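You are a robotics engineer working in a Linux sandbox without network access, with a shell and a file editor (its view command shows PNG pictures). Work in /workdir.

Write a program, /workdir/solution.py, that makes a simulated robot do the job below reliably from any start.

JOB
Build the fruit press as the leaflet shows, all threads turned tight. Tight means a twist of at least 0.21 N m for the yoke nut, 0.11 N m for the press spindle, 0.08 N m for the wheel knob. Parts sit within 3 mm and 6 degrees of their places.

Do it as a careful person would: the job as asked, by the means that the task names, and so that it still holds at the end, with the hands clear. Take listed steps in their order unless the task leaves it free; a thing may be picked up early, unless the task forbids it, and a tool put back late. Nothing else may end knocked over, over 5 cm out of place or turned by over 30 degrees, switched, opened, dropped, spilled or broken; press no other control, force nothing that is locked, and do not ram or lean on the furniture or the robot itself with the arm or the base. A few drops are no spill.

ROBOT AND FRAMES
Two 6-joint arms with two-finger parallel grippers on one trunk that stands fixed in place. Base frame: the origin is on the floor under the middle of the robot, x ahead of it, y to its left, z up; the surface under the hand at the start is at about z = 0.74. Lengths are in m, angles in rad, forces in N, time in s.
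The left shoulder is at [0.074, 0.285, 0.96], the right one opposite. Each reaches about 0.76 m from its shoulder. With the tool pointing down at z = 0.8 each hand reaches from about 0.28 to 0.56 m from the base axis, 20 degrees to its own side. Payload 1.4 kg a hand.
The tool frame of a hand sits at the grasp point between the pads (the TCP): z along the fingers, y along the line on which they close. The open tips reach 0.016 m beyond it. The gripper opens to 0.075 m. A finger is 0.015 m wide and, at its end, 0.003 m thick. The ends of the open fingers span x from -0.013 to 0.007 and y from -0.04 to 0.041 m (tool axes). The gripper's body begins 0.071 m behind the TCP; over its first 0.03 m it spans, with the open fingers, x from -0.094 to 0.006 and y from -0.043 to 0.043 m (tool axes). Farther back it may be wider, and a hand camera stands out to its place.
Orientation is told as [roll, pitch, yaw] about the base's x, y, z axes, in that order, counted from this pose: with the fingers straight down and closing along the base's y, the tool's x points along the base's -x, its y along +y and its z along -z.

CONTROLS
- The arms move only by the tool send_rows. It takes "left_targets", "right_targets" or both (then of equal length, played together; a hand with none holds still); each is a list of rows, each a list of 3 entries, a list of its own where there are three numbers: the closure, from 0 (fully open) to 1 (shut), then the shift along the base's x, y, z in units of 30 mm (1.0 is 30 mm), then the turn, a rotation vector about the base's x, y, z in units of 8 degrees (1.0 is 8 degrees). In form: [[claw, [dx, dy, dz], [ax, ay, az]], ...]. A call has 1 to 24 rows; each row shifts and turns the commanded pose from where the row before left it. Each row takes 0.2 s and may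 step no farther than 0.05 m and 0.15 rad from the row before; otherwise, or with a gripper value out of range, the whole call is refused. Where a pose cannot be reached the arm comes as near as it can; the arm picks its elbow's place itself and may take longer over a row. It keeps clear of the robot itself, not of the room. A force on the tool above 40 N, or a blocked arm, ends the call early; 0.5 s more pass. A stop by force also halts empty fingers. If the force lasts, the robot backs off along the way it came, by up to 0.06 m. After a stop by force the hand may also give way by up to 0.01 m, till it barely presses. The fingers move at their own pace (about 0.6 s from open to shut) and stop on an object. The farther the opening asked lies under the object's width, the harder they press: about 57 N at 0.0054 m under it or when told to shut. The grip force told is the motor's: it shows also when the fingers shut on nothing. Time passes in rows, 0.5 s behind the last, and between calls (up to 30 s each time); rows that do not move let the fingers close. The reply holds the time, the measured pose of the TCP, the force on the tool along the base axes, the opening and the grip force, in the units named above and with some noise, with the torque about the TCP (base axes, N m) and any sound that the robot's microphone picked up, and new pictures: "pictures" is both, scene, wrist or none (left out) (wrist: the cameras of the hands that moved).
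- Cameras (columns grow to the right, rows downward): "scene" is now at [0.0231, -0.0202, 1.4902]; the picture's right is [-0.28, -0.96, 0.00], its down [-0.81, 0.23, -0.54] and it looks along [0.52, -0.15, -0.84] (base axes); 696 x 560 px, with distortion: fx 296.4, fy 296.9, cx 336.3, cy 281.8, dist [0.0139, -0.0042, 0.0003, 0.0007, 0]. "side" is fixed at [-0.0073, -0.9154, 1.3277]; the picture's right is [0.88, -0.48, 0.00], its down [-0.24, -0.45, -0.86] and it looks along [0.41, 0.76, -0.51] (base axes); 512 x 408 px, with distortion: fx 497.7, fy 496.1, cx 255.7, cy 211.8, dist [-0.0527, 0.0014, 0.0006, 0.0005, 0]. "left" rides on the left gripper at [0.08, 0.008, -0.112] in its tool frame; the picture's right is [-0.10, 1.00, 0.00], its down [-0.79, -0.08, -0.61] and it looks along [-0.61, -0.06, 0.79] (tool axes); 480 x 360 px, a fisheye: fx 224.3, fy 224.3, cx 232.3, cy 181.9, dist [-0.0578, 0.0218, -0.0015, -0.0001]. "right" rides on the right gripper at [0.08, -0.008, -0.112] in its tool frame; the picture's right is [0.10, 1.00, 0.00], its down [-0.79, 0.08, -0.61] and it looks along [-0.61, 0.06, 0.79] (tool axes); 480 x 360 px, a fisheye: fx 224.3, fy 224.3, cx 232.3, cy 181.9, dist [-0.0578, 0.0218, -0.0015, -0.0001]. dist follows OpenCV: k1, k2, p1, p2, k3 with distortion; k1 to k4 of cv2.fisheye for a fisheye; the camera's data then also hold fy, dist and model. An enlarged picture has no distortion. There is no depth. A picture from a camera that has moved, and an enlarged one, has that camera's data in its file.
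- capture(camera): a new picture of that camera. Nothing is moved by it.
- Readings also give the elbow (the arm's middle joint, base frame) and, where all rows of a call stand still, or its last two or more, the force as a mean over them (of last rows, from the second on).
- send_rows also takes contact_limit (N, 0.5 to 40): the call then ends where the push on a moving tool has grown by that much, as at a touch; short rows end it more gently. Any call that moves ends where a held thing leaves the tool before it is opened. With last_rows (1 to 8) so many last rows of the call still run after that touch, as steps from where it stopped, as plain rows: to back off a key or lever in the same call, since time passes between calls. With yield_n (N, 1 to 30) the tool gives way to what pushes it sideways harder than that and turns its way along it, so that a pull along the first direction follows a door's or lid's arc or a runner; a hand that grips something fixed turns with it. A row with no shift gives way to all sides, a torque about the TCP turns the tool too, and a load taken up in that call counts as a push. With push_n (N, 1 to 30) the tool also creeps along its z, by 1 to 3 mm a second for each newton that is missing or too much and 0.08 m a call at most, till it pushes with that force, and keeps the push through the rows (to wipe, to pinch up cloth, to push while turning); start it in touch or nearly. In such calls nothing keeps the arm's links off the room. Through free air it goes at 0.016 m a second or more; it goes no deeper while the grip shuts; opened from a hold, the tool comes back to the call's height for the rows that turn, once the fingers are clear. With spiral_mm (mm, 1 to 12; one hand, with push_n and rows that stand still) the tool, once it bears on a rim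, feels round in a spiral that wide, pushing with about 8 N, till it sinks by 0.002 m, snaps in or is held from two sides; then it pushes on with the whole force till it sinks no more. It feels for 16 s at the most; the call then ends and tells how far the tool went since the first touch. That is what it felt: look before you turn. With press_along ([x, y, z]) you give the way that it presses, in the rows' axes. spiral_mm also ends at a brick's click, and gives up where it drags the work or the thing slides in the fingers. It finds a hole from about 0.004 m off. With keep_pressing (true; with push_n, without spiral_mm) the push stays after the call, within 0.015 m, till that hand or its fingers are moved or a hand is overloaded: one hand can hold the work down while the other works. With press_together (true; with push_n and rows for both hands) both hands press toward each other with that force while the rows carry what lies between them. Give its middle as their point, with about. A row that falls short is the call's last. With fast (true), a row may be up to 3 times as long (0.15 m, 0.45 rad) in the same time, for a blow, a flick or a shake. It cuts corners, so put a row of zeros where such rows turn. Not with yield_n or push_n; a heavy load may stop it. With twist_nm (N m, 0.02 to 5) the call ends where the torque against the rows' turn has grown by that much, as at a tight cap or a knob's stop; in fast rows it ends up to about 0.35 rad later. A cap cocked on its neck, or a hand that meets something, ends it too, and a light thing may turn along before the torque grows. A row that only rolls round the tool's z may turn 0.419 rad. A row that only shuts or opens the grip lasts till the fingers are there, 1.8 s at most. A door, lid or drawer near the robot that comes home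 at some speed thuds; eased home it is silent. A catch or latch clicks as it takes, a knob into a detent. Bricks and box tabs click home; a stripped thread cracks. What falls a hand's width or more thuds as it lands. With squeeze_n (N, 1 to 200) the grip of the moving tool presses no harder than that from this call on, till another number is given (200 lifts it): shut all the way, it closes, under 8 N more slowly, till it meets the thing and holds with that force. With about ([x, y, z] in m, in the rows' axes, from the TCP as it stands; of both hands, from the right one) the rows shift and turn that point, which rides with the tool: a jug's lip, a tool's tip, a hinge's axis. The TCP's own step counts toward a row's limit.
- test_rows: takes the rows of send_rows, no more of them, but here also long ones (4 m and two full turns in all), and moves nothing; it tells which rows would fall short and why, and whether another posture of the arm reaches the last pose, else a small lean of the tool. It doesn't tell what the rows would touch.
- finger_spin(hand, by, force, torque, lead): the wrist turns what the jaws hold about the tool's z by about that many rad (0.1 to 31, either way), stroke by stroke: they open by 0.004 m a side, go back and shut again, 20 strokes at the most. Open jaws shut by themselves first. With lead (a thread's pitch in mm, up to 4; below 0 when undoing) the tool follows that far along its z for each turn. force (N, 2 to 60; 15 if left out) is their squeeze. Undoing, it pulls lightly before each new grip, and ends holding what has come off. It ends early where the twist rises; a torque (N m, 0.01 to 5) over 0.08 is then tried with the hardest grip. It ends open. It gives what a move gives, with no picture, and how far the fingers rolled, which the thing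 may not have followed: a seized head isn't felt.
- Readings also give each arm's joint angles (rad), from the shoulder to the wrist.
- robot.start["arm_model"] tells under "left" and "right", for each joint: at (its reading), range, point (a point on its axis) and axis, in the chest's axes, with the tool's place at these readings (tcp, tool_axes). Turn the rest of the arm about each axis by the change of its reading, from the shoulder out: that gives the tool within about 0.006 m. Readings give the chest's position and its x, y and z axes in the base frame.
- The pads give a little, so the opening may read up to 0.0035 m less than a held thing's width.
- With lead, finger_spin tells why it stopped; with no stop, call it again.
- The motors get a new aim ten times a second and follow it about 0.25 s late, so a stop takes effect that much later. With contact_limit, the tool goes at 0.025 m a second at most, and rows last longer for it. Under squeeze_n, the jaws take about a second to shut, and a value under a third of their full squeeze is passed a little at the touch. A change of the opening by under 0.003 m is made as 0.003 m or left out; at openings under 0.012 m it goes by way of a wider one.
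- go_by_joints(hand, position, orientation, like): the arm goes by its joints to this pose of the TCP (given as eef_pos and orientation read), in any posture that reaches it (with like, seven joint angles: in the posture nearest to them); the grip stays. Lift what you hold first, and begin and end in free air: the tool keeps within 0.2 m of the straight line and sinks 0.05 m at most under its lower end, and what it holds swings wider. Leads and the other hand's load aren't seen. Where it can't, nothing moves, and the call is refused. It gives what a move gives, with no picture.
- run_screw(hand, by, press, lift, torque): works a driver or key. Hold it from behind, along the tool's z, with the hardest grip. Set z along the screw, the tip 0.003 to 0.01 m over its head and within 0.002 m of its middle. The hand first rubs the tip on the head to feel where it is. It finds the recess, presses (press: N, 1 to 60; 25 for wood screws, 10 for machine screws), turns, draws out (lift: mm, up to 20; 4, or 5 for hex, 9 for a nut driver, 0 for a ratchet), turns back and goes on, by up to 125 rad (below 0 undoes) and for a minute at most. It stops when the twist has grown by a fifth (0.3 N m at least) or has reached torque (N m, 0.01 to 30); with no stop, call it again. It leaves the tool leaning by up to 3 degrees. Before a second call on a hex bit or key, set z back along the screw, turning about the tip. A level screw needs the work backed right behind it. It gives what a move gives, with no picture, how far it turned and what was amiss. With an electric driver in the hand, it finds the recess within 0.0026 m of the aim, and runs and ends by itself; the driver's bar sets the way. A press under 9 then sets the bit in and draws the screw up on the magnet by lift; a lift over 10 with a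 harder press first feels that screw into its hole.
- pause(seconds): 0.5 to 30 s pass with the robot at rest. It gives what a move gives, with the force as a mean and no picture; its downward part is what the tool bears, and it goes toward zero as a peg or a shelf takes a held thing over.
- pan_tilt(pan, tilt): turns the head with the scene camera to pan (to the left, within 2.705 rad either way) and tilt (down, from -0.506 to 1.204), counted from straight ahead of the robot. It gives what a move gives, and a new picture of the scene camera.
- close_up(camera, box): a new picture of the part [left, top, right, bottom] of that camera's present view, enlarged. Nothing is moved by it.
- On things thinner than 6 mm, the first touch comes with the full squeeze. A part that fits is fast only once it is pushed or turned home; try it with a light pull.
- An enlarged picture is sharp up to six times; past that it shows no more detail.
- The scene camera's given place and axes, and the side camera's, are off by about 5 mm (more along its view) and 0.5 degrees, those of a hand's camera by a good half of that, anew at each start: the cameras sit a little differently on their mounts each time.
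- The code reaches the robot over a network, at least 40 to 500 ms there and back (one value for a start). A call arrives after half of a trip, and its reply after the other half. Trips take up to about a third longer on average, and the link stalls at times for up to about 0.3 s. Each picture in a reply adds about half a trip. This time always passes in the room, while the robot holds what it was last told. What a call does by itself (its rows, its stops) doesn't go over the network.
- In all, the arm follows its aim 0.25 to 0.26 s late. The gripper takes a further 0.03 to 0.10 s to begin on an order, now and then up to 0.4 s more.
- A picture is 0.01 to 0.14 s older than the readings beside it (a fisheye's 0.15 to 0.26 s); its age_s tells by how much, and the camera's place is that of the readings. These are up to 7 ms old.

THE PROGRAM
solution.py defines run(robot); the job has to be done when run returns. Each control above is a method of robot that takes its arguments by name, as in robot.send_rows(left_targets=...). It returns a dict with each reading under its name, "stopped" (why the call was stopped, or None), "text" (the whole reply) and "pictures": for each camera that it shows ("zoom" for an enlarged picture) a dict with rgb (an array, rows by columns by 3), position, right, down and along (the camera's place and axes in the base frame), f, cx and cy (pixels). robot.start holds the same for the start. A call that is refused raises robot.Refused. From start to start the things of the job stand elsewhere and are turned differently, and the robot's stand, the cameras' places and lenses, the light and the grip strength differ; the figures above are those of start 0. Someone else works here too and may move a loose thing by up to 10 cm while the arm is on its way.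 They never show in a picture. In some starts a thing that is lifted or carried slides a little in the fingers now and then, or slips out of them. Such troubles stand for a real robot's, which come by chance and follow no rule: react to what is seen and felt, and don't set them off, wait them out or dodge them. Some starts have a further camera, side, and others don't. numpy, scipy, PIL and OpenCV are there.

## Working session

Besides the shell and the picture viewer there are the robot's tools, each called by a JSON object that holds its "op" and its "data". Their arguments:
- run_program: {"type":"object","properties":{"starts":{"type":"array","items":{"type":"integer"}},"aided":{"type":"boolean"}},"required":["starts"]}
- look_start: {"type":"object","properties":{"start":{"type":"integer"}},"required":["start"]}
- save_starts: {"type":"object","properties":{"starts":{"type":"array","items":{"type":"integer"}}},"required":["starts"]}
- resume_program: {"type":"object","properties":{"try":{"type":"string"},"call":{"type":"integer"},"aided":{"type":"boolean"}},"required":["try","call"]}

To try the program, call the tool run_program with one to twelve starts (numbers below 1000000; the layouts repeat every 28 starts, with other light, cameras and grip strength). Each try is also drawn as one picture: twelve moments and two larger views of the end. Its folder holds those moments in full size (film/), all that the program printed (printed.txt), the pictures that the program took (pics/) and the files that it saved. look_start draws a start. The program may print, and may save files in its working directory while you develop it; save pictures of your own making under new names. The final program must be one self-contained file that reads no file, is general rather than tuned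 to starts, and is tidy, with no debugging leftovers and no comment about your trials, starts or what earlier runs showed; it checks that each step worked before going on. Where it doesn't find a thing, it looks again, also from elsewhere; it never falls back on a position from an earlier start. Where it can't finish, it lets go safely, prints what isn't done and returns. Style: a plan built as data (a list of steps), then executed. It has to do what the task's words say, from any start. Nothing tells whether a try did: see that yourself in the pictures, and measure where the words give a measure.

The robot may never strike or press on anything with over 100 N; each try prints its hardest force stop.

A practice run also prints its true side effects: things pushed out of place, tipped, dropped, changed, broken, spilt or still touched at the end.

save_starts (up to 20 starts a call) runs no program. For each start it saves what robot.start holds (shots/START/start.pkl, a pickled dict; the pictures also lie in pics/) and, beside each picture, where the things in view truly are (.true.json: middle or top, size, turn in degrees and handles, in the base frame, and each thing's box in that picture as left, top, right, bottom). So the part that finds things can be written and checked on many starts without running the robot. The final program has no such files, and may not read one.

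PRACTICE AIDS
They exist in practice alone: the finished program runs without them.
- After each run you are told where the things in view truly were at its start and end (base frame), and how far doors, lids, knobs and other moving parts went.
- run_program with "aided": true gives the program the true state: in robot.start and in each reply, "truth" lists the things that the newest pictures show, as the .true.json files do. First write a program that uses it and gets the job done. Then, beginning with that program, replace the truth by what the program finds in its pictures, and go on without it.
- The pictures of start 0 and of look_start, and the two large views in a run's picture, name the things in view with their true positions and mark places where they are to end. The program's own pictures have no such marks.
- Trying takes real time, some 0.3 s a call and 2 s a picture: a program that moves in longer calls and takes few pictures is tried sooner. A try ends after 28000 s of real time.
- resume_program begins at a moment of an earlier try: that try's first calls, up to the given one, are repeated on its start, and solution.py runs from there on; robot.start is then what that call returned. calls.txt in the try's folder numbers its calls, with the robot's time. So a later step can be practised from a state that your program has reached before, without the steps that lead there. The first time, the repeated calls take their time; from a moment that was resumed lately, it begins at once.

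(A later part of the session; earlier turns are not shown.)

```bash
cd /workdir; cat src/f_world.py src/g_head.py
```

```text
# ---------------------------------------------------------------- what is where

def doubt(shift_mm, turn_deg):
    return np.r_[np.broadcast_to(shift_mm, 3) * MM, np.broadcast_to(turn_deg, 3) * DEG]


LEAST_DOUBT = doubt(0.25, 0.15)
ON_TABLE, FALLEN = doubt((2.5, 2.5, 0), (0, 0, 2)), doubt(4, 5)
ROBOT = Item(Shape([prism(rectangle(200, 840), 880, 920, place=at(60), show='')]
                   + [prism(45, 920, 1000, place=at(60, side), show='') for side in (-300, 300)]), np.eye(4))
MAST = Shape([prism(100, 920, 1450)])


@dataclass(eq=False)
class Thing:
    name: str
    kind: Kind
    support: 'Thing' = None     # what it rests on; None for the table
    local: np.ndarray = None    # its pose there; None while it is held or not found
    slack: np.ndarray = None    # how freely it lies there
    doubt: np.ndarray = None    # how far its pose may be off
    sighting: Item = None       # how it fitted the last picture
    tight: bool = False
    bound: 'Place' = None       # where it was last taken to
    trace: np.ndarray = None    # the point near which it last got lost
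    astray: bool = False        # whether no hand has set it down since

    @property
    def shown(self):
        return self.sighting is not None and self.sighting.fits

    @property
    def absent(self):
        item = self.sighting
        return item is not None and item.seen >= 12 and (item.match < 0.35 or item.weakest < 0.22)

    @property
    def pose(self):
        return self.support.pose @ self.local if self.support else self.local

    @property
    def stack(self):
        """From what lies on the table up to the thing itself."""
        return (self.support.stack if self.support else []) + [self]

    @property
    def located(self):
        return all(thing.local is not None for thing in self.stack)

    @property
    def middle(self):
        return apply(self.pose, self.kind.shape.centre)

    def put(self, T, support, slack):
        self.support, self.local = support, inv(support.pose) @ T if support else T
        self.slack = self.doubt = slack

    def lose(self, trace):
        self.support, self.local, self.trace, self.astray = None, None, trace, True

    def forget_turn(self):
        self.doubt = np.r_[self.doubt[:5], 45 * DEG * bool(self.kind.looks)]

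    def loosen(self, share):
        self.doubt = np.maximum(self.doubt, share * self.slack)

    def freedom(self):
        doubts = self.doubt.copy()
        upright = tilt_of(self.pose) < 20 * DEG
        if upright and (not self.kind.looks or doubts[5] > 20 * DEG):
            doubts[5] = 0
        return Freedom(self.pose if upright else pose(self.middle), np.diag(doubts)[:, doubts > 0])


@dataclass
class Guess:
    """Where a thing may be, and how well that agrees with the pictures that show the place."""
    pose: np.ndarray
    rest: np.ndarray
    doubts: np.ndarray
    views: list
    match: float
    score: float


def spread_about(shape, T, doubts):
    return Freedom(pose(apply(T, shape.centre)), np.diag(doubts)[:, doubts > 0])


class Terrain:
    """The height of whatever stands on and around the table, as seen from straight above."""
    CORNER, CELLS, UNIT = np.array([-0.2, -0.95]), (1200, 1800), 0.25 * MM

    def __init__(self, floor, placed):
        self.heights, self.widened = floor.copy(), {}
        for shape, T in placed:
            for solid in shape.solids:
                corners = (apply(T, solid.skin)[:, :2] - self.CORNER) / MM
                low = np.maximum(corners.min(0).astype(int) - 1, 0)
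                high = np.minimum(corners.max(0).astype(int) + 3, self.CELLS)
                x, y = np.meshgrid(*(self.CORNER[k] + np.arange(low[k], high[k]) * MM for k in (0, 1)), indexing='ij')
                patch = self.heights[low[0]:high[0], low[1]:high[1]]
                patch[:] = np.maximum(patch, (solid.heights(T, x, y) - TABLE_Z) / self.UNIT)

    def above(self, points, margin):
        """How far the points lie above the highest thing within the margin (mm) around them."""
        cell = 1 if margin <= 8 else 3 if margin <= 20 else 6
        if margin not in self.widened:
            coarse = cv2.dilate(self.heights, np.ones((cell, cell)))[::cell, ::cell]
            across = 2 * int(round(margin / cell)) + 1
            self.widened[margin] = cv2.dilate(coarse, cv2.getStructuringElement(cv2.MORPH_ELLIPSE, (across, across)))
        heights = self.widened[margin]
        index = np.clip((points[..., :2] - self.CORNER) / (cell * MM) + 0.5, 0, np.array(heights.shape) - 1).astype(int)
        return points[..., 2] - TABLE_Z - heights[index[..., 0], index[..., 1]] * self.UNIT

    def clear(self, points, margin, below=None):
        return self.above(points, margin).min() > (margin if below is None else below) * MM


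class World:
    """The things of the job, and the room around them."""

    def __init__(self):
        self.base, self.rack, self.holder = Thing('press base', BASE), Thing('rack', RACK), Thing('holder', HOLDER)
        self.staves = [Thing(f'stave {k + 1}', STAVE, self.rack, slot, doubt((0.5, 2, 0), (0.5, 1, 1)), np.zeros(6))
                       for k, slot in enumerate(RACK_SLOTS)]
        self.spindle = Thing('spindle', SPINDLE, self.holder, at(z=HOLDER_FLOOR),
                             doubt((0.7, 0.7, 0.4), 2), doubt((0.3, 0.3, 0), (1, 1, 45)))
        self.sieve, self.hoop, self.block = Thing('sieve', SIEVE), Thing('hoop', HOOP), Thing('press block', BLOCK)
        self.cap, self.yoke, self.wheel = Thing('thrust cap', CAP), Thing('yoke', YOKE), Thing('hand wheel', WHEEL)
        self.nuts, self.knob = [Thing('first nut', NUT), Thing('second nut', NUT)], Thing('knob', KNOB)
        self.things = [self.base, self.rack, self.sieve, self.hoop, self.block, self.yoke, self.holder, self.wheel,
                       self.cap, *self.nuts, self.knob, self.spindle, *self.staves]
        self.floor = np.zeros(Terrain.CELLS, np.int16)
        self.table = self.spare = None

    def located(self, but=()):
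        return [thing for thing in self.things if thing.located and not set(thing.stack) & set(but)]

    def missing(self):
        return [thing for thing in self.things if thing.local is None]

    def homes(self, thing):
        """The places that are made to keep a thing of this kind."""
        if thing.kind is STAVE:
            return [Place(self.rack, slot, ((16 * MM, MM),)) for slot in RACK_SLOTS]
        return [Place(self.holder, at(z=HOLDER_FLOOR), ((26 * MM, 0.6 * MM),))] if thing.kind is SPINDLE else []

    def seats(self, thing):
        """The places into which a thing may have dropped."""
        return [place for place in self.homes(thing) + [thing.bound] if place and place.support and place.support.located]

    def terrain(self, but=(), more=(), walls=True):
        return Terrain(self.floor * walls, [(thing.kind.shape, thing.pose) for thing in self.located(but)] + list(more))

    def buried(self, thing):
        """Whether a thing is lost, or has fallen and lies under another."""
        return not thing.located or thing.astray and not self.terrain([thing]).clear(
            apply(thing.pose, thing.kind.shape.skin), 0, -12)

    def read_room(self, view):
        """Finds the table; what stands behind its last visible part counts as a wall."""
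        cell = 5
        x, y = np.meshgrid(*(Terrain.CORNER[k] + np.arange(2, Terrain.CELLS[k], cell) * MM for k in (0, 1)),
                           indexing='ij')
        points, eye = np.c_[x.ravel(), y.ravel(), np.full(x.size, TABLE_Z + MM)], view.pose[:3, 3]
        pixels, palette = view.project(points), view.palette
        shows = ((palette.mask(['table']) > 0.25) & (palette.light > -0.9)).astype(np.uint8)
        columns, rows = np.clip(pixels, 0, view.size - 1).round().astype(int).T
        bare = cv2.morphologyEx(shows, cv2.MORPH_OPEN, np.ones((3, 3)))[rows, columns] & view.inside(pixels)
        bare &= ~hidden(points, eye, [ROBOT]) & (points[:, 0] > 0.1)
        covered = hidden(points, eye, [Item(thing.kind.shape, thing.pose) for thing in self.located()])
        covered = cv2.dilate(covered.reshape(x.shape).astype(np.uint8), np.ones((5, 5)))
        labels = cv2.connectedComponents(cv2.morphologyEx(bare.reshape(x.shape) | covered, cv2.MORPH_OPEN,
                                                          np.ones((5, 5))), connectivity=4)[1].ravel()
        table = labels == np.bincount(labels[labels > 0]).argmax()
        away = norm(points[:, :2] - eye[:2], axis=1)
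        sector = np.degrees(np.arctan2(points[:, 1] - eye[1], points[:, 0] - eye[0])).round().astype(int) % 360
        farthest = np.zeros(360)
        np.maximum.at(farthest, sector[table], away[table])
        beyond = (away > farthest[sector] + 0.005) & (farthest[sector] > 0)
        walls = np.kron(beyond.reshape(x.shape), np.ones((cell, cell))) * 0.6 / Terrain.UNIT
        self.floor = Terrain(walls.astype(np.int16), [(ROBOT.shape, ROBOT.pose), (MAST, ROBOT.pose)]).heights
        self.table = points[table] - UP * MM
        if self.located():
            planes = ConvexHull(np.vstack([apply(thing.pose, thing.kind.shape.skin[::5])[:, :2]
                                           for thing in self.located()])).equations
            table &= (points[:, :2] @ planes[:, :2].T + planes[:, 2]).max(1) < 0.05
            self.spare = cv2.distanceTransform(table.reshape(x.shape).astype(np.uint8), cv2.DIST_L2, 5) * cell * MM

    def room_around(self, points):
        """How much safe table there is around the points."""
        index = np.clip((points[..., :2] - Terrain.CORNER) / (5 * MM), 0, np.array(self.spare.shape) - 1).astype(int)
        return self.spare[index[..., 0], index[..., 1]]

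    def in_view(self, view, but=()):
        def shows(thing):
            toward = thing.middle - view.pose[:3, 3]
            return (toward @ view.pose[:3, 2] > -thing.kind.shape.radius
                    and view.inside(view.project(apply(thing.pose, thing.kind.shape.skin[::7]))).any())
        return [thing for thing in self.located(but) if shows(thing)]

    def screens(self, view, but=()):
        return [*(Item(thing.kind.shape, thing.pose) for thing in self.in_view(view, but)), *view.screens, ROBOT]

    def fit(self, view, camera, wanted=()):
        """Fits the camera and the things in view to a picture, and takes over what fitted well.

        The wanted things are searched for one by one if need be. Gives the fit, or None where nothing fitted."""
        things, screens = self.in_view(view), [*view.screens, ROBOT]
        for thing in self.things:
            thing.sighting = None
        if not things:
            return None
        free = {below: below.freedom() for thing in things for below in thing.stack}
        items = {thing: Item(thing.kind.shape, thing.pose, tuple(free[below] for below in thing.stack))
                 for thing in things}

        def fit_of(some, after=None):
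            others = [Item(thing.kind.shape, thing.pose) for thing in things if thing not in some]
            return Fit(view, [items[thing] for thing in some], camera, screens + others, after)

        def fitting():
            return [thing for thing in things if items[thing].fits]
        rigid = Fit(view, [Item(thing.kind.shape, thing.pose) for thing in things], camera, screens).search()
        fit = fit_of(things).start_from(rigid).refine((6, 3.5, 2))
        fit = fit_of(fitting()).start_from(fit).refine((3, 2)) if fitting() else None
        for thing in wanted:
            if thing in things and items[thing].seen >= 12 and thing not in fitting():
                alone = fit_of([thing], fit).search()
                fit = alone if thing in fitting() else fit
        moves = {}
        for thing, item in items.items():
            thing.sighting = item
        for thing in {below for thing in fitting() for below in thing.stack}:
            moves[thing] = inv(thing.pose) @ fit.moved(free[thing]) @ thing.pose
        for thing, move in moves.items():
            left = np.sqrt(free[thing].spread ** 2 @ np.diag(fit.covariance)[fit.columns[free[thing]]])
            thing.local = thing.local @ move
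            thing.doubt = np.where(left > 0, np.maximum(left, np.minimum(LEAST_DOUBT, thing.doubt)), thing.doubt)
        return fit

    def group(self, thing):
        """The shape and the colours of a thing with all that rests on it."""
        def relative(other):
            return np.eye(4) if other is thing else relative(other.support) @ other.local
        members = [other for other in self.things if thing in other.stack
                   and all(link.local is not None for link in other.stack[len(thing.stack):])]
        if len(members) == 1:
            return thing.kind.shape, thing.kind.colours, thing.kind.looks
        return (Shape([solid.moved(relative(other)) for other in members for solid in other.kind.shape.solids]),
                {colour for other in members for colour in other.kind.colours}, 1)

    def best_turn(self, view, shape, T, turns, screens, doubts):
        """Fits a shape at T with each of the turns about its z; gives the best item, with its fitted pose."""
        items = []
        for turn in turns:
            start = T @ at(R=rz(turn))
            item = Item(shape, start, (spread_about(shape, T, doubts),))
            item.pose = Fit(view, [item], None, screens).refine((6, 4, 2.5)).pose_of(item)
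            items.append(item)
        return max(items, key=lambda item: item.match)

    def find_turn(self, thing, view):
        """Tries a thing at all its turns in a picture that shows it from near by."""
        turns = np.arange(thing.kind.twins) * 2 * np.pi / thing.kind.twins / thing.kind.looks
        doubts = np.r_[thing.doubt[:5], 5 * DEG]
        item = self.best_turn(view, thing.kind.shape, thing.pose, turns, self.screens(view, [thing]), doubts)
        if item.fits:
            thing.put(item.pose, thing.support, doubts)

    def find_side(self, thing, view):
        """Tries a thing both ways up in a picture that shows it from near by, and not edge on."""
        sight_line = apply(inv(thing.pose), view.pose[:3, 3])
        if abs(sight_line[2]) < 0.4 * norm(sight_line):
            return
        shape, screens, items = thing.kind.shape, self.screens(view, [thing]), []
        for T in (thing.pose, thing.pose @ pose(UP * shape.height, rx(np.pi))):
            items.append(Item(shape, T, (spread_about(shape, T, np.maximum(thing.slack, ON_TABLE)),)))
            items[-1].pose = Fit(view, items[-1:], None, screens).search().pose_of(items[-1])
        same, other = (item.seen * (item.match - 0.3) for item in items)
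        if items[1].fits and other > 1.1 * same:
            thing.put(items[1].pose, None, thing.slack)
            thing.sighting = items[1]

    def unexplained(self, view, colours):
        """A mask without the known things of these colours."""
        mask = np.ones(view.size[::-1], np.uint8)
        for thing in self.in_view(view):
            for solid in thing.kind.shape.solids if thing.kind.colours[0] in colours else ():
                pixels = view.project(apply(thing.pose, solid.skin))
                if solid.hole is None and view.inside(pixels).any():
                    cv2.fillConvexPoly(mask, cv2.convexHull(pixels.astype(np.int32)), 0)
        return mask

    def guesses(self, thing, view, mask, terrain):
        """Likely poses of a thing in a picture: each with how it rests there, and how far it may be off."""
        shape, _, looks = self.group(thing)
        places, level = ground_grid(0.008), doubt((3, 3, 0), (0, 0, 4))
        for T in candidates(view, mask, shape, np.eye(4), looks, places[terrain.above(places, 6) > -MM]):
            yield T, np.eye(4), level
        if thing.trace is not None:
            for seat in self.seats(thing):
                yield seat.entry, np.eye(4), level
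            places = places[norm(places[:, :2] - thing.trace[:2], axis=1) < 0.25]
            places = np.unique(np.vstack([places] + [places - np.outer(terrain.above(places, margin), UP)
                                                     for margin in (0, 8)]), axis=0)
            for R in (np.eye(3), *thing.kind.rests, *thing.kind.leans):
                for T in candidates(view, mask, shape, shape.lying(R), looks if abs(R[2, 2]) > 0.99 else 1, places, 6):
                    yield T, shape.lying(R), FALLEN

    def find(self, thing, views):
        """Looks for a thing in pictures of the same scene; true where it is found. One that fell has to show in two."""
        shape, colours, looks = self.group(thing)
        masks = {view: view.palette.mask(colours) * self.unexplained(view, colours) for view in views}
        screens, terrain = {view: self.screens(view) for view in views}, self.terrain(walls=False)

        def rated(T, rest, doubts, items):
            whole = {view: Fit(view, [Item(shape, T)]).count() for view in items}
            items = {view: item for view, item in items.items() if item.seen > max(20, 0.4 * whole[view])}
            skin = apply(T, shape.skin)
            if not items or np.mean(terrain.above(skin, 0) > -2 * MM - doubts[2]) < 0.85 or terrain.clear(skin, 3, 8):
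                return None
            share = np.mean([colour_share(view, masks[view], shape, T, rest, screens[view]) for view in items])
            match = np.mean([item.match for item in items.values()]) + 0.06 * min(len(items) - 1, 2)
            strayed = 0 if thing.trace is None else max(0, norm(T[:2, 3] - thing.trace[:2]) - 0.15)
            score = match + 0.4 * share - 0.5 * strayed - 0.06 * bool(doubts[2])
            return Guess(T, rest, doubts, list(items), match, score) if share > 0.3 else None

        def in_all(guess):
            order = guess.views + [view for view in views if view not in guess.views]
            free, fit = spread_about(shape, guess.pose, guess.doubts), None
            for view in order:
                item = Item(shape, guess.pose, (free,))
                fit = Fit(view, [item], freedom(view.pose, 0.7, 0.1), screens[view], fit).search(2, 2000)
            items = {view: Item(shape, fit.pose_of(item)) for view in order}
            for view in order:
                Fit(view, [items[view]], freedom(view.pose, 0.7, 0.1), screens[view]).refine((3, 2.5))
            return rated(fit.pose_of(item), guess.rest, guess.doubts, items)

        guesses = []
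        for view in views[-2:]:
            for T, rest, doubts in self.guesses(thing, view, masks[view], terrain):
                item = self.best_turn(view, shape, T, [0], screens[view], doubts)
                guesses.append(rated(item.pose, rest, doubts, {view: item}))
        guesses = sorted(filter(None, guesses), key=lambda guess: -guess.score)
        if len(views) > 1:
            guesses = sorted(filter(None, map(in_all, guesses[:16])), key=lambda guess: -guess.score)
        if DEBUG: [print(thing.name,(apply(g.pose,shape.centre)*1e3).round(),round(np.degrees(tilt_of(g.pose))),len(g.views),round(g.match,2),round(g.score,2)) for g in guesses[:4]]
        best = next((guess for guess in guesses if guess.doubts is not FALLEN or len(guess.views) > 1), None)
        if not best or best.score < guesses[0].score - 0.1:
            return False
        view = best.views[0]
        if thing.kind.twins > 1:
            turns = np.arange(thing.kind.twins) * 2 * np.pi / thing.kind.twins / max(looks, 1)
            item = self.best_turn(view, shape, best.pose, turns, screens[view], best.doubts)
            best.pose, best.match = item.pose, max(item.match, best.match)
        if best.match >= LEAST_MATCH[thing.kind]:
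            self.set_at(thing, best.pose, FALLEN if best.doubts is FALLEN else ON_TABLE)
        return thing.located

    def set_at(self, thing, T, slack):
        """Takes it that a thing lies at about T: in a place that is made for it or on the bare table, if that is near."""
        for seat in self.seats(thing):
            if norm(T[:3, 3] - seat.entry[:3, 3]) < 5 * MM and tilt_of(T) < 6 * DEG:
                turn = yaw_of(inv(seat.entry) @ T)
                turn -= 0 if seat.thread else wrap(turn, 2 * np.pi / thing.kind.folds)
                thing.put(seat.entry @ at(R=rz(turn)), seat.support, seat.slack)
                return
        shape = thing.kind.shape
        turns = [R @ fold[:3, :3] for R in (np.eye(3), *thing.kind.rests) for fold in around(thing.kind.looks or 72, at())]
        R = max(turns, key=lambda R: R[2] @ T[2, :3])
        level = shifted(shape.lying(rz(yaw_of(T[:3, :3] @ R.T)) @ R), np.r_[apply(T, shape.centre)[:2], TABLE_Z])
        if slack is FALLEN and norm(apply(level, shape.skin) - apply(T, shape.skin), axis=1).max() < 5 * MM:
            T, slack = level, ON_TABLE
        thing.put(T, None, slack)
        thing.loosen(3 * (slack is ON_TABLE))

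    def find_missing(self, views):
        in_vain = set()
        for thing in self.missing():
            if thing.kind not in in_vain and not self.find(thing, views):
                in_vain.add(thing.kind)


# ---------------------------------------------------------------- the head camera

class Head:
    """Surveys the table. The arms have to be out of the way."""
    TILE = np.array([232, 187])      # px of the whole picture that one enlarged picture covers

    def __init__(self, robot, world):
        self.robot, self.world = robot, world
        self.error, self.doubt = np.eye(4), doubt(5, 0.5)

    def _view(self, picture):
        view = View(picture)
        view.pose = view.pose @ self.error
        return view

    def whole(self):
        return self._view(self.robot.capture(camera='scene')['pictures']['scene'])

    def enlarged(self, whole, points):
        """An enlarged picture that holds all these points."""
        pixels = whole.project(points)
        low, high = np.maximum(pixels.min(0) - 8, 0), np.minimum(pixels.max(0) + 8, whole.size)
        counts = np.ceil((high - low) / (self.TILE - 4)).astype(int)
        first = np.clip((low + high - counts * (self.TILE - 4)) / 2, 0, None)
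        corners = [np.minimum(first + np.array(index) * (self.TILE - 4), whole.size - self.TILE)
                   for index in np.ndindex(*counts)]
        return self._view(stitched([self.robot.close_up(camera='scene', box=np.r_[corner, corner + self.TILE].tolist())
                                    ['pictures']['zoom'] for corner in corners]))

    def align(self, view, wanted=()):
        """Fits the camera and the known things to a picture."""
        camera = Freedom(view.pose, np.diag(self.doubt))
        fit = self.world.fit(view, camera, wanted)
        if fit:
            aligned = fit.moved(camera) @ view.pose
            self.error, view.pose, self.doubt = self.error @ inv(view.pose) @ aligned, aligned, doubt(4, 0.4)

    def table_view(self, whole):
        table = self.world.table
        near = np.min([norm(table[:, :2] - SHOULDER[hand][:2], axis=1) for hand in HANDS], 0) < 0.76
        return self.enlarged(whole, table[near & (np.abs(table[:, 1]) < 0.7)])

    def survey(self):
        """Finds the table and the things on it."""
        whole = self.whole()
        self.world.read_room(whole)
        view = self.table_view(whole)
        self.world.find_missing([view])
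        self.align(view)
        whole.pose = view.pose
        self.world.read_room(whole)

    def check(self, suspects):
        """Looks at the table anew. Gives the picture, and the things that it does not show where they were."""
        world, view = self.world, self.table_view(self.whole())
        loose = [thing for thing in world.located() if thing.support in (None, world.rack)]
        for thing in loose:
            thing.loosen(1)
        self.align(view, [*loose, *suspects])
        gone = [thing for thing in loose if thing.absent] + [thing for thing in suspects if not thing.shown]
        return view, {next(link for link in thing.stack if link in gone) for thing in gone}
```

```bash
cd /workdir; cat dev/wrap.py dev/sm.py dev/drop.py dev/ed.py dev/lib.py dev/p2.py; ls runs | tail -20
```

```text
import lib
from lib import *
import gzip,hashlib,traceback
KINDS={k.name:k for k in vars(lib).values() if isinstance(k,Kind)}
G=dict(n=0,job=None,fits=[],last=None,pic=0)
def log(*a):
    with open('log.txt','a') as f: print(f"[{G['n']}]",*a,file=f)
def crash():
    t=traceback.format_exc(); log(t); print(f"[{G['n']}]",t.strip().split('\n')[-1][:100])
class Proxy:
    def __init__(s,r): s._r=r; s.start=r.start; s.Refused=r.Refused
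    def __getattr__(s,name):
        f=getattr(s._r,name)
        def g(**k):
            r=f(**k); G['n']+=1
            if 'left_eef_pos' not in r:
                os.makedirs('looks',exist_ok=True); p=dict(next(iter(r['pictures'].values()))); p['rgb']=cv2.imencode('.png',p['rgb'])[1]; pickle.dump(p,open(f"looks/{G['n']:04d}.pic",'wb')); return r
            G['last']=r; G['nm']=G['n']
            extra=[l for l in r.get('text','').split('\n') if not l.startswith(('left_','right_','time','chest','head')) and 'joints allow' not in l and 'stops so far' not in l and 'icture' not in l and l.strip()]
            if extra or r.get('stopped'): log('TEXT',r.get('stopped'),' | '.join(extra)[:400])
            return r
        return g
def key(r): return hashlib.md5(repr([r['time'],list(r['left_eef_pos']),list(r['right_eef_pos'])]).encode()).hexdigest()[:12]
def save(tag,extra=None,path=None):
    job=G['job']
    for a in job.arms: a.lens.rgb=a.lens.gx=a.lens.gy=None
    class P(pickle.Pickler):
        def persistent_id(s,o): return 'robot' if isinstance(o,Proxy) else 'FALLEN' if o is FALLEN else 'ON_TABLE' if o is ON_TABLE else o.name if isinstance(o,Kind) and o.name in KINDS else None
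    os.makedirs('/workdir/states',exist_ok=True); k=key(G['last'])
    if not path and G.get('n0')==G['n']: return
    with gzip.open(path or f'/workdir/states/{k}.pkl','wb',1) as f: P(f).dump((job,G['nm'],extra))
    if not path: log('STATE',tag,k,'call',G['nm'],'t',G['last']['time'])
def load(k,robot=None):
    class P(pickle.Unpickler):
        def persistent_load(s,i): return robot if i=='robot' else FALLEN if i=='FALLEN' else ON_TABLE if i=='ON_TABLE' else KINDS[i]
    with gzip.open(k if '/' in k else f'/workdir/states/{k}.pkl','rb') as f: return P(f).load()
def hook(cls,name,before=None,after=None):
    f=getattr(cls,name)
    def g(s,*a,**k):
        if before: before(s,*a,**k)
        r=f(s,*a,**k)
        if after: after(s,r,*a,**k)
        return r
    setattr(cls,name,g)
def fmt(x,d=1): return '('+' '.join(f'{v:.{d}f}' for v in x)+')'
def ms(i): return f'{i.seen}/{i.match*100:.0f}/{i.weakest*100:.0f}'
def sent(a,r,rows,**k):
    T=a.calibration.pose_at(a.target); P=a.pose
    log(f' {a.hand[0]} rows{len(rows)} z{(P[2,3]-TABLE_Z)*1e3:.0f} lag',fmt((apply(P,PAD)-apply(T,PAD))*1e3),fmt(np.degrees(rlog(P[:3,:3]@T[:3,:3].T))),'F',fmt(a.force,0),'M',fmt(a.moment,2),f'w{a.opening*1e3:.1f}')
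def refined(f,r,*a,**k):
    if f not in G['fits']: G['fits'].append(f)
def before_look(j,arm,*a,**k):
    if isinstance(arm.robot,Proxy): os.makedirs('looks',exist_ok=True); save('',(arm,a,k),f"looks/{G['n']+1:04d}.pkl")
    G['fits']=[]; G['was']=(arm.pose,arm.hold,{t:t.pose for t in j.world.located()}); G['t0']=time.process_time()
def after_look(j,view,arm,wanted=(),points=None,half=0):
    P,H,was=G['was']; ts=[t for t in j.world.things if t.sighting and t.sighting.seen>=12 and t.located]; ts=sorted(ts,key=lambda t:(t not in wanted,-t.sighting.seen))[:4]
    s=' '.join(f"{t.name.split()[-1]}:{ms(t.sighting)}"+(fmt((t.middle-apply(was[t],t.kind.shape.centre))*1e3) if t in wanted else '') for t in ts)
    mine=[f for f in G['fits'] if f.camera is None]
    h=f" held {ms(mine[-1].items[0])} d"+fmt(twist_of(pose(-PAD)@arm.hold@inv(H)@pose(PAD))*U) if arm.held and mine else ''
    log(' LOOK',arm.hand[0],'corr',fmt((arm.pose[:3,3]-P[:3,3])*1e3),fmt(np.degrees(rlog(arm.pose[:3,:3]@P[:3,:3].T))),s+h,f"{time.process_time()-G['t0']:.1f}s")
    items=[Item(t.kind.shape,t.pose) for t in j.world.in_view(view)]+([Item(arm.held.kind.shape,arm.pose@arm.hold)] if arm.held else [])
    if items:
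        F=Fit(view,items,None,arm.screens()); F._sample()
        if len(F.owner):
            px,nn,_=F._linearise(); wh,st=view.edges_across(px,nn,2.5); F.hits=(np.minimum(2*st,1)*np.exp(-.5*(wh/.9)**2)).max(1)
        os.makedirs('ov',exist_ok=True); cv2.imwrite(f"ov/{G['n']:04d}.jpg",draw(F,1.5),[1,88])
hook(Arm,'_send',after=sent); hook(Fit,'refine',after=refined); hook(Job,'look',before_look,after_look)
def bcarry(j,thing,m): log('CARRY',thing.name,m.take.arm.hand,f'tilt {np.degrees(tilt_of(m.take.pose)):.0f}/{np.degrees(tilt_of(m.give.pose)):.0f} gaps {m.take.gap*1e3:.0f}/{m.give.gap*1e3:.0f} cost {m.cost:.1f} to',m.place.support.name if m.place.support else 'table',fmt(m.place.local[:3,3]*1e3,0)); save('carry')
def acarry(j,r,thing,m):
    if thing.located: log('PLACED',thing.name,fmt(twist_of(inv(m.place.pose@m.fold)@thing.pose)*U))
hook(Job,'carry',bcarry,acarry)
hook(Job,'put',lambda j,t,m:save('put',(t,m)))
hook(Job,'screw',lambda j,*a:save('screw',a),lambda j,r,t,*a:log('SCREWED',t.name,t.tight))
hook(Job,'pull',lambda j,g,s:(log('PULL',fmt(s*1e3)),save('pull')))
hook(Job,'rake',lambda j,t,g,s:(log('NOTE slide',t.name,g.arm.hand,f'{np.degrees(tilt_of(g.pose)):.0f}',fmt(t.middle*1e3,0),fmt(s*1e3)),save('slide')),lambda j,r,t,g,s:log('NOTE slid',fmt(t.middle*1e3,0)))
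hook(Arm,'find_fingers',after=lambda a,r:log('fingers',a.hand,a.mount_known,fmt(a.mount[:3,3]*1e3)))
hook(Job,'find_again',lambda j,s=None:log('MISSING',s and s.name,[t.name for t in j.world.missing()]),lambda j,r,s=None:log('NOTE still missing',[t.name for t in j.world.missing()]))
hook(World,'set_at',after=lambda w,r,t,T,s:log('FOUND' if w.spare is not None else 'found',t.name,fmt(t.middle*1e3,0),f'tilt {np.degrees(tilt_of(t.pose)):.0f}',t.support and t.support.name))
hook(Job,'caught',lambda j,a,T:log('tug'),lambda j,r,a,T:log('NOTE caught',r))
hook(World,'find_side',lambda w,t,v:G.update(side=t.pose),lambda w,r,t,v:log('NOTE side',t.name,'FLIPPED' if t.pose is not G['side'] else 'same',[ms(f.items[0]) for f in G['fits'][-2:]]))
hook(Job,'do',lambda j,s:log('STEP',s.text))
hook(Job,'recover',lambda j,m:(log('NOTE mishap',m),save('recover',str(m))))
def begin(robot):
    robot=Proxy(robot); G['last']=robot.start
    if robot.start['time']==0:
        job=G['job']=Job(robot); job.prepare(); log('missing',[t.name for t in job.world.things if not t.located]); save('prepared'); return job,None
    k=key(robot.start)
    if not os.path.exists(f'/workdir/states/{k}.pkl'):
        c=[(abs(float(l.split()[-1])-robot.start['time']),-int(f.split('/')[-2][:3]),l.split()[3]) for f in glob.glob(f'/workdir/runs/*_start{START()}/log.txt') for l in open(f) if '] STATE' in l]
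        k=min(c)[2]; log('nearest state',min(c))
    job,G['n'],extra=load(k,robot); G['job']=job; G['n0']=G['nm']=G['n']
    for a in job.arms:
        m=a.motors; a.take(robot.start); log('resumed',fmt(np.degrees(a.motors-m),2))
    return job,extra

def START(): return int(os.getcwd().split('start')[-1].split('_')[0])
class Replay:
    def __init__(s,d,n): s.d,s.n=d,n
    def pic(s):
        p=pickle.load(open(f'{s.d}/looks/{s.n:04d}.pic','rb')); p['rgb']=cv2.imdecode(p['rgb'],1); s.n+=1; return p
    def capture(s,camera): return {'pictures':{camera:s.pic()}}
    def close_up(s,**k): return {'pictures':{'zoom':s.pic()}}
def replay(d,n):
    job,_,(arm,a,k)=load(f'{d}/looks/{n:04d}.pkl',Replay(d,n)); G['job']=job; G['n']=n; return job,arm,a,k
import sys,re
# compact summary of a run's log: one line per carry
for d in sys.argv[1:]:
    print('==',d); cur=None; out=[]
    for l in open(d+'/log.txt'):
        m=re.match(r'\[(\d+)\] (.*)',l)
        if not m:
            if re.match(r'\w+[.\w]*: ',l): out.append('  !'+l.strip()[:150])
            continue
        n,t=int(m[1]),m[2]
        if t.startswith('CARRY'): cur=dict(n=n,looks=0,moves=0,put=None); out.append(f"{n} "+re.sub(r' (tilt|gaps|cost)','',t[6:].split(' to ')[0])+(' >table' if 'to table' in t else ' >home' if ('to rack' in t or 'to holder' in t) else ''))
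        elif t.startswith('STATE put') and cur: cur['put']=n; cur['looks0']=cur['looks']; out[-1]+=f' put@{t.split()[4]}'
        elif t.startswith('STATE carry'): out[-1]+=f' @{t.split()[4]}'
        elif t.startswith('STATE screw') and out: out[-1]+=f' screw@{t.split()[4]}'
        elif t.startswith(' LOOK') and cur: cur['looks']+=1
        elif t.startswith('PLACED'): out[-1]+=f" calls {(cur['put'] or n)-cur['n']}+{n-(cur['put'] or n)} looks {cur['looks']} "+t[t.index('('):]
        elif t.startswith(('PULL','MISSING','FOUND','TEXT','missing','NOTE','SCREW')) and t!='missing []' and t.strip()!='TEXT None stops so far: 1': out.append(f'  {n} {t[:130]}')
    print('\n'.join(out))
# dev only: lets a carried thing go after some rows, to practise finding it
from wrap import *
send0=Arm._send
def send(a,rows,**k):
    n=G.get('drop')
    if n is None or not a.held: return send0(a,rows,**k)
    if n>=len(rows): G['drop']=n-len(rows); return send0(a,rows,**k)
    G['drop']=None; c=1-(a.held_width+5*MM)/WIDEST
    try: send0(a,rows[:n]+[[c]+r[1:] for r in rows[n:n+2]]+[[1,[0,0,0],[0,0,0]]]*3,**k)
    except Blocked: pass
    a.resume(1.0); a.unladen_aim=a.aim; a.take(a.robot.pause(seconds=1)); log('NOTE dropped',a.held.name,'from',fmt((apply(a.pose@a.hold,a.held.kind.shape.centre)-UP*TABLE_Z)*1e3,0))
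    raise Blocked('dropped')
Arm._send=send
def bfind(w,views):
    if w.spare is None: return
    os.makedirs('finds',exist_ok=True)
    vs=[(dict(rgb=cv2.imencode('.png',view.rgb)[1],f=view.focal[0],fy=view.focal[1],cx=view.centre[0],cy=view.centre[1],model=view.model,dist=view.dist,position=view.pose[:3,3],right=view.pose[:3,0],down=view.pose[:3,1],along=view.pose[:3,2]),[(i.shape is PALM,i.pose) for i in view.screens]) for view in views]
    save('',vs,f"finds/{G['n']:04d}.pkl")
hook(World,'find_missing',bfind)
def show_truth(robot,p):
    t=robot._r.capture(camera='scene').get('truth') or []; G['n']+=1
    t=sorted([x for x in t if 'centre' in x],key=lambda x:norm(np.array(x['centre'][:2])-p[:2]))[:6]
    for x in t: log('TRUTH',{k:v for k,v in x.items() if k!='box'})
def sub(f,a,b):
    f='/workdir/src/'+f.replace('.py','')+'.py' if '/' not in f else f
    s=open(f).read(); assert s.count(a)==1,(f,a,s.count(a)); open(f,'w').write(s.replace(a,b))
def between(f,a,b,new):
    f='/workdir/src/'+f.replace('.py','')+'.py' if '/' not in f else f
    s=open(f).read(); assert s.count(a)==1,(f,a,s.count(a)); i=s.index(a); j=s.index(b,i+1) if b else len(s); open(f,'w').write(s[:i]+new+s[j:])
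import sys,glob,json,pickle,time,os
for _f in sorted(glob.glob('/workdir/src/*.py')): exec(compile(open(_f).read(),_f,'exec'))
np.set_printoptions(precision=4,suppress=True,linewidth=170)
U=np.r_[[1000]*3,[57.3]*3]
def loadpic(path):
    if path.endswith('.png'): path=path[:-4]
    p=json.load(open(path+'.json')); p['rgb']=cv2.imread(path+'.png')[...,::-1].copy(); return p
def draw(F,k=2,gamma=0.7,im=None):
    if im is None: im=cv2.resize((255*(F.view.rgb[...,::-1]/255.)**gamma).astype('uint8'),None,fx=k,fy=k,interpolation=cv2.INTER_CUBIC)
    if len(getattr(F,'owner',[])):
        px=F.view.project(F._points()[0]); hits=F.hits if len(getattr(F,'hits',[]))==len(px) else np.zeros(len(px))
        for u,h in zip(px,hits):
            cv2.circle(im,tuple(int(v) for v in ((u+.5)*k-.5)*16),12,(0,255,0) if h>.5 else (0,0,255),-1,cv2.LINE_AA,4)
    return im
def truth(s): 
    out={}
    for f in glob.glob(f'/workdir/shots/{s}/pics/*.true.json'):
        t=json.load(open(f)); 
        for x in (t if isinstance(t,list) else t['things']): out[x['name'],tuple(x['centre'])]=x
    return list(out.values())
DEBUG=os.environ.get('DEBUG')
# the whole job on a perfect kinematic robot, without pictures

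from wrap import *
W=sys.modules["wrap"]; W.log=lambda *a:None; W.save=lambda *a,**k:None
OUT=[]; S=dict(width=None,rows=0,turn=0)
class R0:
    def __init__(s,n): s.start=pickle.load(open(f'/workdir/shots/{n}/start.pkl','rb'))
def send(a,rows,**k):
    S['rows']+=len(rows)+5; a.motors=a.target-a.play*a.sides
    a.opening=max((1-a.closure)*WIDEST,S['width'] if a.closure==1 else 0)
    if 'twist_nm' in k:
        th,pl=S['screw']; S['turn']+=th.pose[2,3]-pl.pose[2,3]<.0004
        if S['turn']>0:
            if S['turn']>1: a.target=S['t']; a.motors=a.target-a.play*a.sides
            else: a.target=(S['t']+a.target)/2; a.motors=a.target-a.play*a.sides
            S['t']=a.target; raise Blocked('twist')
    S['t']=a.target
Arm._send=send
class Seen: fits=True
def look(j,arm,wanted=(),points=None,half=0):
    arm.calibration.looks+=1
    for t in j.world.things: t.sighting=Seen; t.doubt=np.minimum(t.doubt,.01) if t.doubt is not None else None
Job.look=look
def rf(j,t,g): S['width']=g.width; S['turn']=0
hook(Job,'reach_for',rf); hook(Job,'screw',lambda j,t,p,*a:S.update(screw=(t,p)))
def bc(j,th,mv):
    a=mv.take.arm; OUT.append((th.name.split()[-1][:5]+':' if th.kind is not STAVE else '')+f'{a.hand[0]}{np.degrees(tilt_of(mv.take.pose)):.0f}'+('' if mv.take.firm else 'm')+('' if mv.take.gap>.009 else f'g{mv.take.gap*1e3:.0f}')+('' if mv.give.gap>.009 else f'G{mv.give.gap*1e3:.0f}')+(f's{j.planner.sweep(a,mv.give.pose,mv.place.pose[:3,3],-1):.1f}' if mv.place.thread else '')+('>' if mv.place.support in (None,j.world.rack,j.world.holder) else ''))
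hook(Job,'carry',bc)
hook(Job,'pull',lambda j,g,s:OUT.append(f'pull{norm(s)*1e3:.0f}{g.arm.hand[0]}'))
hook(Job,'rake',lambda j,t,g,s:OUT.append(f'SLIDE {t.name} {g.arm.hand[0]}{np.degrees(tilt_of(g.pose)):.0f} {fmt(s*1e3,0)}'))
def rec(j,m): raise KeyError(m)
Job.recover=rec; World.find_side=lambda *a:None; Job.caught=lambda *a:True
def make(n):
    w=load(f'/workdir/worlds/{n}.pkl'); job=G['job']=Job(R0(n)); job.world=job.planner.world=job.head.world=w
    for t,xy in {7:{w.cap:(0.385,0.098),w.nuts[1]:(0.363,0.033),w.knob:(0.352,-0.03)},1:{w.cap:(0.21,-0.287)},12:{w.wheel:(0.2,0.55)}}.get(n,{}).items():
        if not t.located: t.put(flat(*xy),None,ON_TABLE)
    for a in job.arms: a.target=a.farthest=job.PARKED[a.hand].copy(); a.motors=a.target.copy(); a.parked=True; a.aim=forward(a.hand,a.motors); a.opening=.07; a.mount_known=True
    return job
def whole(job):
    for st in make_plan(job.world): job.do(st)
if __name__=='__main__':
  for n in map(int,sys.argv[1:]):
    t0=time.time(); OUT.clear(); S['rows']=0; job=make(n)
    try: whole(job)
    except KeyError as e: e=e.args[0]; OUT.append('FAILED '+str(e)+' @'+'<'.join(f.name for f in traceback.extract_tb(e.__traceback__)[::-1] if f.name!='g')[:40])
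    print(n,' '.join(OUT),f"[{S['rows']*.2:.0f}s {time.time()-t0:.0f}cpu]",flush=True)
029_start0
029_start2
029_start3
029_start4
030_start12
030_start13
030_start5
030_start7
031_start0
031_start12
031_start13
031_start7
032_start0
032_start13
032_start2
032_start3
033_start0
033_start12
033_start2
033_start7
```

```bash
cd /workdir; python3 dev/sm.py runs/033_start2 runs/033_start7 | cut -c1-170; ls runs/033_start2; grep -n '^\[2[789][0-9]\]' runs/033_start2/log.txt | cut -c1-260 | head -50
```

```text
== runs/033_start2
  13 PULL (-28.4 -9.7 0.0)
37 sieve right 0/0 10/10 1.2 @36 put@45 calls 8+12 looks 5 (0.9 0.8 -0.2 -0.1 -0.3 0.2)
57 stave 10 right 0/0 10/10 1.3 @56 put@64 calls 7+11 looks 5 (0.2 0.2 0.1 -0.1 -0.1 0.2)
75 stave 5 right 0/0 10/10 1.5 @74 put@81 calls 6+12 looks 5 (-0.2 0.2 -0.2 0.1 0.5 -0.1)
93 stave 9 right 0/0 10/10 1.5 @92 put@101 calls 8+11 looks 5 (0.3 0.3 -0.0 -0.3 -0.3 0.5)
112 stave 4 left 60/60 10/10 13.7 @111 put@131 calls 19+12 looks 9 (0.1 -0.1 -0.2 1.1 -0.1 0.1)
143 stave 8 right 10/10 10/10 1.6 @142 put@151 calls 8+12 looks 5 (0.2 0.1 0.3 -0.4 -0.3 1.5)
163 stave 3 right 0/0 10/10 20.0 >table @162 put@171 calls 8+9 looks 5 (0.1 -0.2 0.0 0.0 0.0 -0.9)
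180 stave 3 right 20/20 10/10 2.4 @179 put@186 calls 6+12 looks 5 (0.3 -0.2 0.1 -0.6 -0.1 -0.5)
198 stave 7 right 10/10 10/10 1.6 @197 put@206 calls 8+14 looks 5 (-0.1 0.1 -0.1 -0.3 -0.3 -0.1)
220 stave 2 right 10/10 10/10 1.9 @219 put@227 calls 7+13 looks 5 (0.1 -0.0 -0.0 -0.0 -0.1 -0.4)
240 stave 6 right 0/0 10/10 2.1 @239 put@246 calls 6+12 looks 5 (0.0 0.1 0.1 -0.2 -0.5 0.6)
258 stave 1 right 30/30 10/10 4.1 @257 put@265 calls 7+13 looks 6 (0.8 0.0 0.2 -1.0 -0.7 1.2)
278 hoop right 20/20 10/10 5.8 @277
  286 TEXT None right hand out of reach, approached as far as the arm can: row 4 (row 4: joint 6 at its end (1 is at the shoulder); shor
  286 NOTE mishap the right arm falls short
286 hoop right 40/40 10/10 6.7 @286
  286 NOTE mishap the right arm finds no clear way
286 hoop left 40/40 10/10 7.4 @286
  286 NOTE mishap the right arm finds no clear way
286 hoop right 40/40 10/10 7.8 @286
  286 NOTE mishap the right arm finds no clear way
286 hoop left 0/0 10/10 9.4 >table @286
  286 NOTE mishap the right arm finds no clear way
286 hoop left 10/10 10/10 8.0 >table @286
  286 NOTE mishap the right arm finds no clear way
286 hoop left 40/40 10/10 7.1 @286
  !lib.Failed: the right arm finds no clear way
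== runs/033_start7
13 first nut right 0/0 10/10 1.1 >table @6 put@25 calls 12+9 looks 7 (0.2 1.2 0.0 0.0 0.0 -0.0)
34 second nut right 0/0 10/10 1.1 >table @33 put@41 calls 7+10 looks 4 (0.1 1.5 0.0 0.0 0.0 -0.0)
51 knob right 0/0 10/10 1.1 >table @50 put@58 calls 7+9 looks 4 (-2.8 0.7 0.0 0.0 0.0 -0.0)
  67 PULL (-160.0 -3.7 0.0)
  97 PULL (-26.6 -13.9 0.0)
  118 NOTE mishap no hand gets at the rim of the press base
  118 NOTE mishap no hand gets at the rim of the press base
  118 NOTE mishap no hand gets at the rim of the press base
  118 NOTE mishap no hand gets at the rim of the press base
  118 NOTE mishap no hand gets at the rim of the press base
  118 NOTE mishap no hand gets at the rim of the press base
  !lib.Failed: no hand gets at the rim of the press base
calls.txt
film
film.png
log.txt
looks
ov
pics
printed.txt
solution.py
321:[270]  r rows10 z124 lag (-0.4 -1.3 1.7) (0.2 -0.0 0.2) F (0 0 1) M (0.05 0.01 0.02) w7.0
322:[271]  r rows12 z123 lag (-0.3 -1.2 1.6) (-0.1 -0.2 0.5) F (-0 -0 1) M (-0.01 0.04 0.01) w7.0
323:[272]  LOOK r corr (0.2 0.0 -0.3) (-0.1 -0.1 -0.0) base:648/71/61(-0.2 0.0 0.0) sieve:1046/69/66 block:268/87/81 2:212/84/83 held 210/57/54 d(0.3 0.2 0.3 0.4 -1.7 -0.2) 0.5s
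324:[273]  r rows11 z110 lag (2.1 -0.7 0.7) (0.1 -0.4 -0.1) F (1 -0 0) M (0.00 -0.01 0.00) w7.0
325:[274]  r rows4 z102 lag (1.9 -1.0 3.1) (-0.1 -0.2 -0.0) F (-1 -1 3) M (-0.01 0.02 0.00) w7.0
326:[275]  r rows1 z102 lag (0.5 -1.5 0.5) (-0.1 -0.2 0.3) F (0 1 6) M (-0.01 0.10 -0.06) w7.0
327:[276]  r rows1 z99 lag (-1.6 -2.0 -2.0) (-0.2 -0.1 0.3) F (0 0 2) M (0.03 0.03 0.00) w28.0
328:[277]  r rows7 z137 lag (1.1 -1.2 1.8) (0.0 -0.8 0.3) F (-0 0 -1) M (0.03 -0.04 0.00) w28.0
329:[278]  LOOK r corr (-0.2 0.7 0.1) (0.0 -0.0 0.1) sieve:1132/68/64(0.5 -0.4 -0.1) base:573/75/62(0.3 -0.3 0.0) 1:185/82/63(0.1 0.3 0.1) block:269/90/85 0.5s
330:[278] PLACED stave 1 (0.8 0.0 0.2 -1.0 -0.7 1.2)
331:[278] STEP set the hoop over the staves
332:[278] CARRY hoop right tilt 20/20 gaps 10/10 cost 5.8 to sieve (0 0 67)
333:[278] STATE carry 9a2d39757261 call 277 t 490.9
334:[280]  r rows33 z52 lag (4.3 -1.1 6.1) (0.2 -0.5 -0.4) F (-3 -4 -0) M (0.02 0.00 -0.04) w33.0
335:[281]  LOOK r corr (-5.4 -6.4 -11.1) (-1.1 1.8 -0.3) wheel:358/19/11 hoop:337/24/19 sieve:322/40/30 base:295/41/34 0.3s
336:[282]  LOOK r corr (0.4 0.4 0.7) (0.1 -0.1 0.0) hoop:605/25/20(0.0 0.0 0.0) wheel:210/12/10 0.2s
337:[283]  LOOK r corr (-1.0 -2.1 -3.0) (-0.9 0.0 -0.0) hoop:659/81/72(6.2 3.2 0.0) wheel:223/22/18 0.2s
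338:[284]  r rows6 z21 lag (-14.5 -13.6 -20.1) (-5.4 2.8 0.4) F (-3 0 10) M (0.22 -0.04 -0.01) w33.1
339:[285]  r rows8 z15 lag (-12.2 -14.2 -26.1) (-6.4 1.6 0.3) F (-6 0 18) M (0.35 0.00 -0.01) w33.2
340:[286] TEXT None right hand out of reach, approached as far as the arm can: row 4 (row 4: joint 6 at its end (1 is at the shoulder); short by 0.019 m and 0.052 rad)
341:[286] NOTE mishap the right arm falls short
342:[286] STATE recover 29e4b7f52d42 call 286 t 505.9
343:[286] CARRY hoop right tilt 40/40 gaps 10/10 cost 6.7 to sieve (0 0 67)
344:[286] STATE carry 29e4b7f52d42 call 286 t 505.9
345:[286] NOTE mishap the right arm finds no clear way
346:[286] STATE recover 29e4b7f52d42 call 286 t 505.9
347:[286] CARRY hoop left tilt 40/40 gaps 10/10 cost 7.4 to sieve (0 0 67)
348:[286] STATE carry 29e4b7f52d42 call 286 t 505.9
349:[286] NOTE mishap the right arm finds no clear way
350:[286] STATE recover 29e4b7f52d42 call 286 t 505.9
351:[286] CARRY hoop right tilt 40/40 gaps 10/10 cost 7.8 to sieve (0 0 67)
352:[286] STATE carry 29e4b7f52d42 call 286 t 505.9
353:[286] NOTE mishap the right arm finds no clear way
354:[286] STATE recover 29e4b7f52d42 call 286 t 505.9
355:[286] CARRY hoop left tilt 0/0 gaps 10/10 cost 9.4 to table (440 55 740)
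356:[286] STATE carry 29e4b7f52d42 call 286 t 505.9
357:[286] NOTE mishap the right arm finds no clear way
358:[286] STATE recover 29e4b7f52d42 call 286 t 505.9
359:[286] CARRY hoop left tilt 10/10 gaps 10/10 cost 8.0 to table (395 55 740)
360:[286] STATE carry 29e4b7f52d42 call 286 t 505.9
361:[286] NOTE mishap the right arm finds no clear way
362:[286] STATE recover 29e4b7f52d42 call 286 t 505.9
363:[286] CARRY hoop left tilt 40/40 gaps 10/10 cost 7.1 to sieve (0 0 67)
364:[286] STATE carry 29e4b7f52d42 call 286 t 505.9
365:[286] Traceback (most recent call last):
400:[286] STATE end 29e4b7f52d42 call 286 t 505.9
```

```bash
cd /workdir; ls runs/033_start0 runs/033_start0/film; ls runs/033_start0/*.png runs/033_start12/*.png
```

```text
runs/033_start0:
calls.txt
film
film.png
finds
log.txt
looks
ov
pics
printed.txt
solution.py

runs/033_start0/film:
00_0s.png
01_58s.png
02_108s.png
03_172s.png
04_273s.png
05_424s.png
06_689s.png
07_850s.png
08_1006s.png
09_1174s.png
10_1449s.png
11_1744s.png
runs/033_start0/film.png
runs/033_start12/film.png
```

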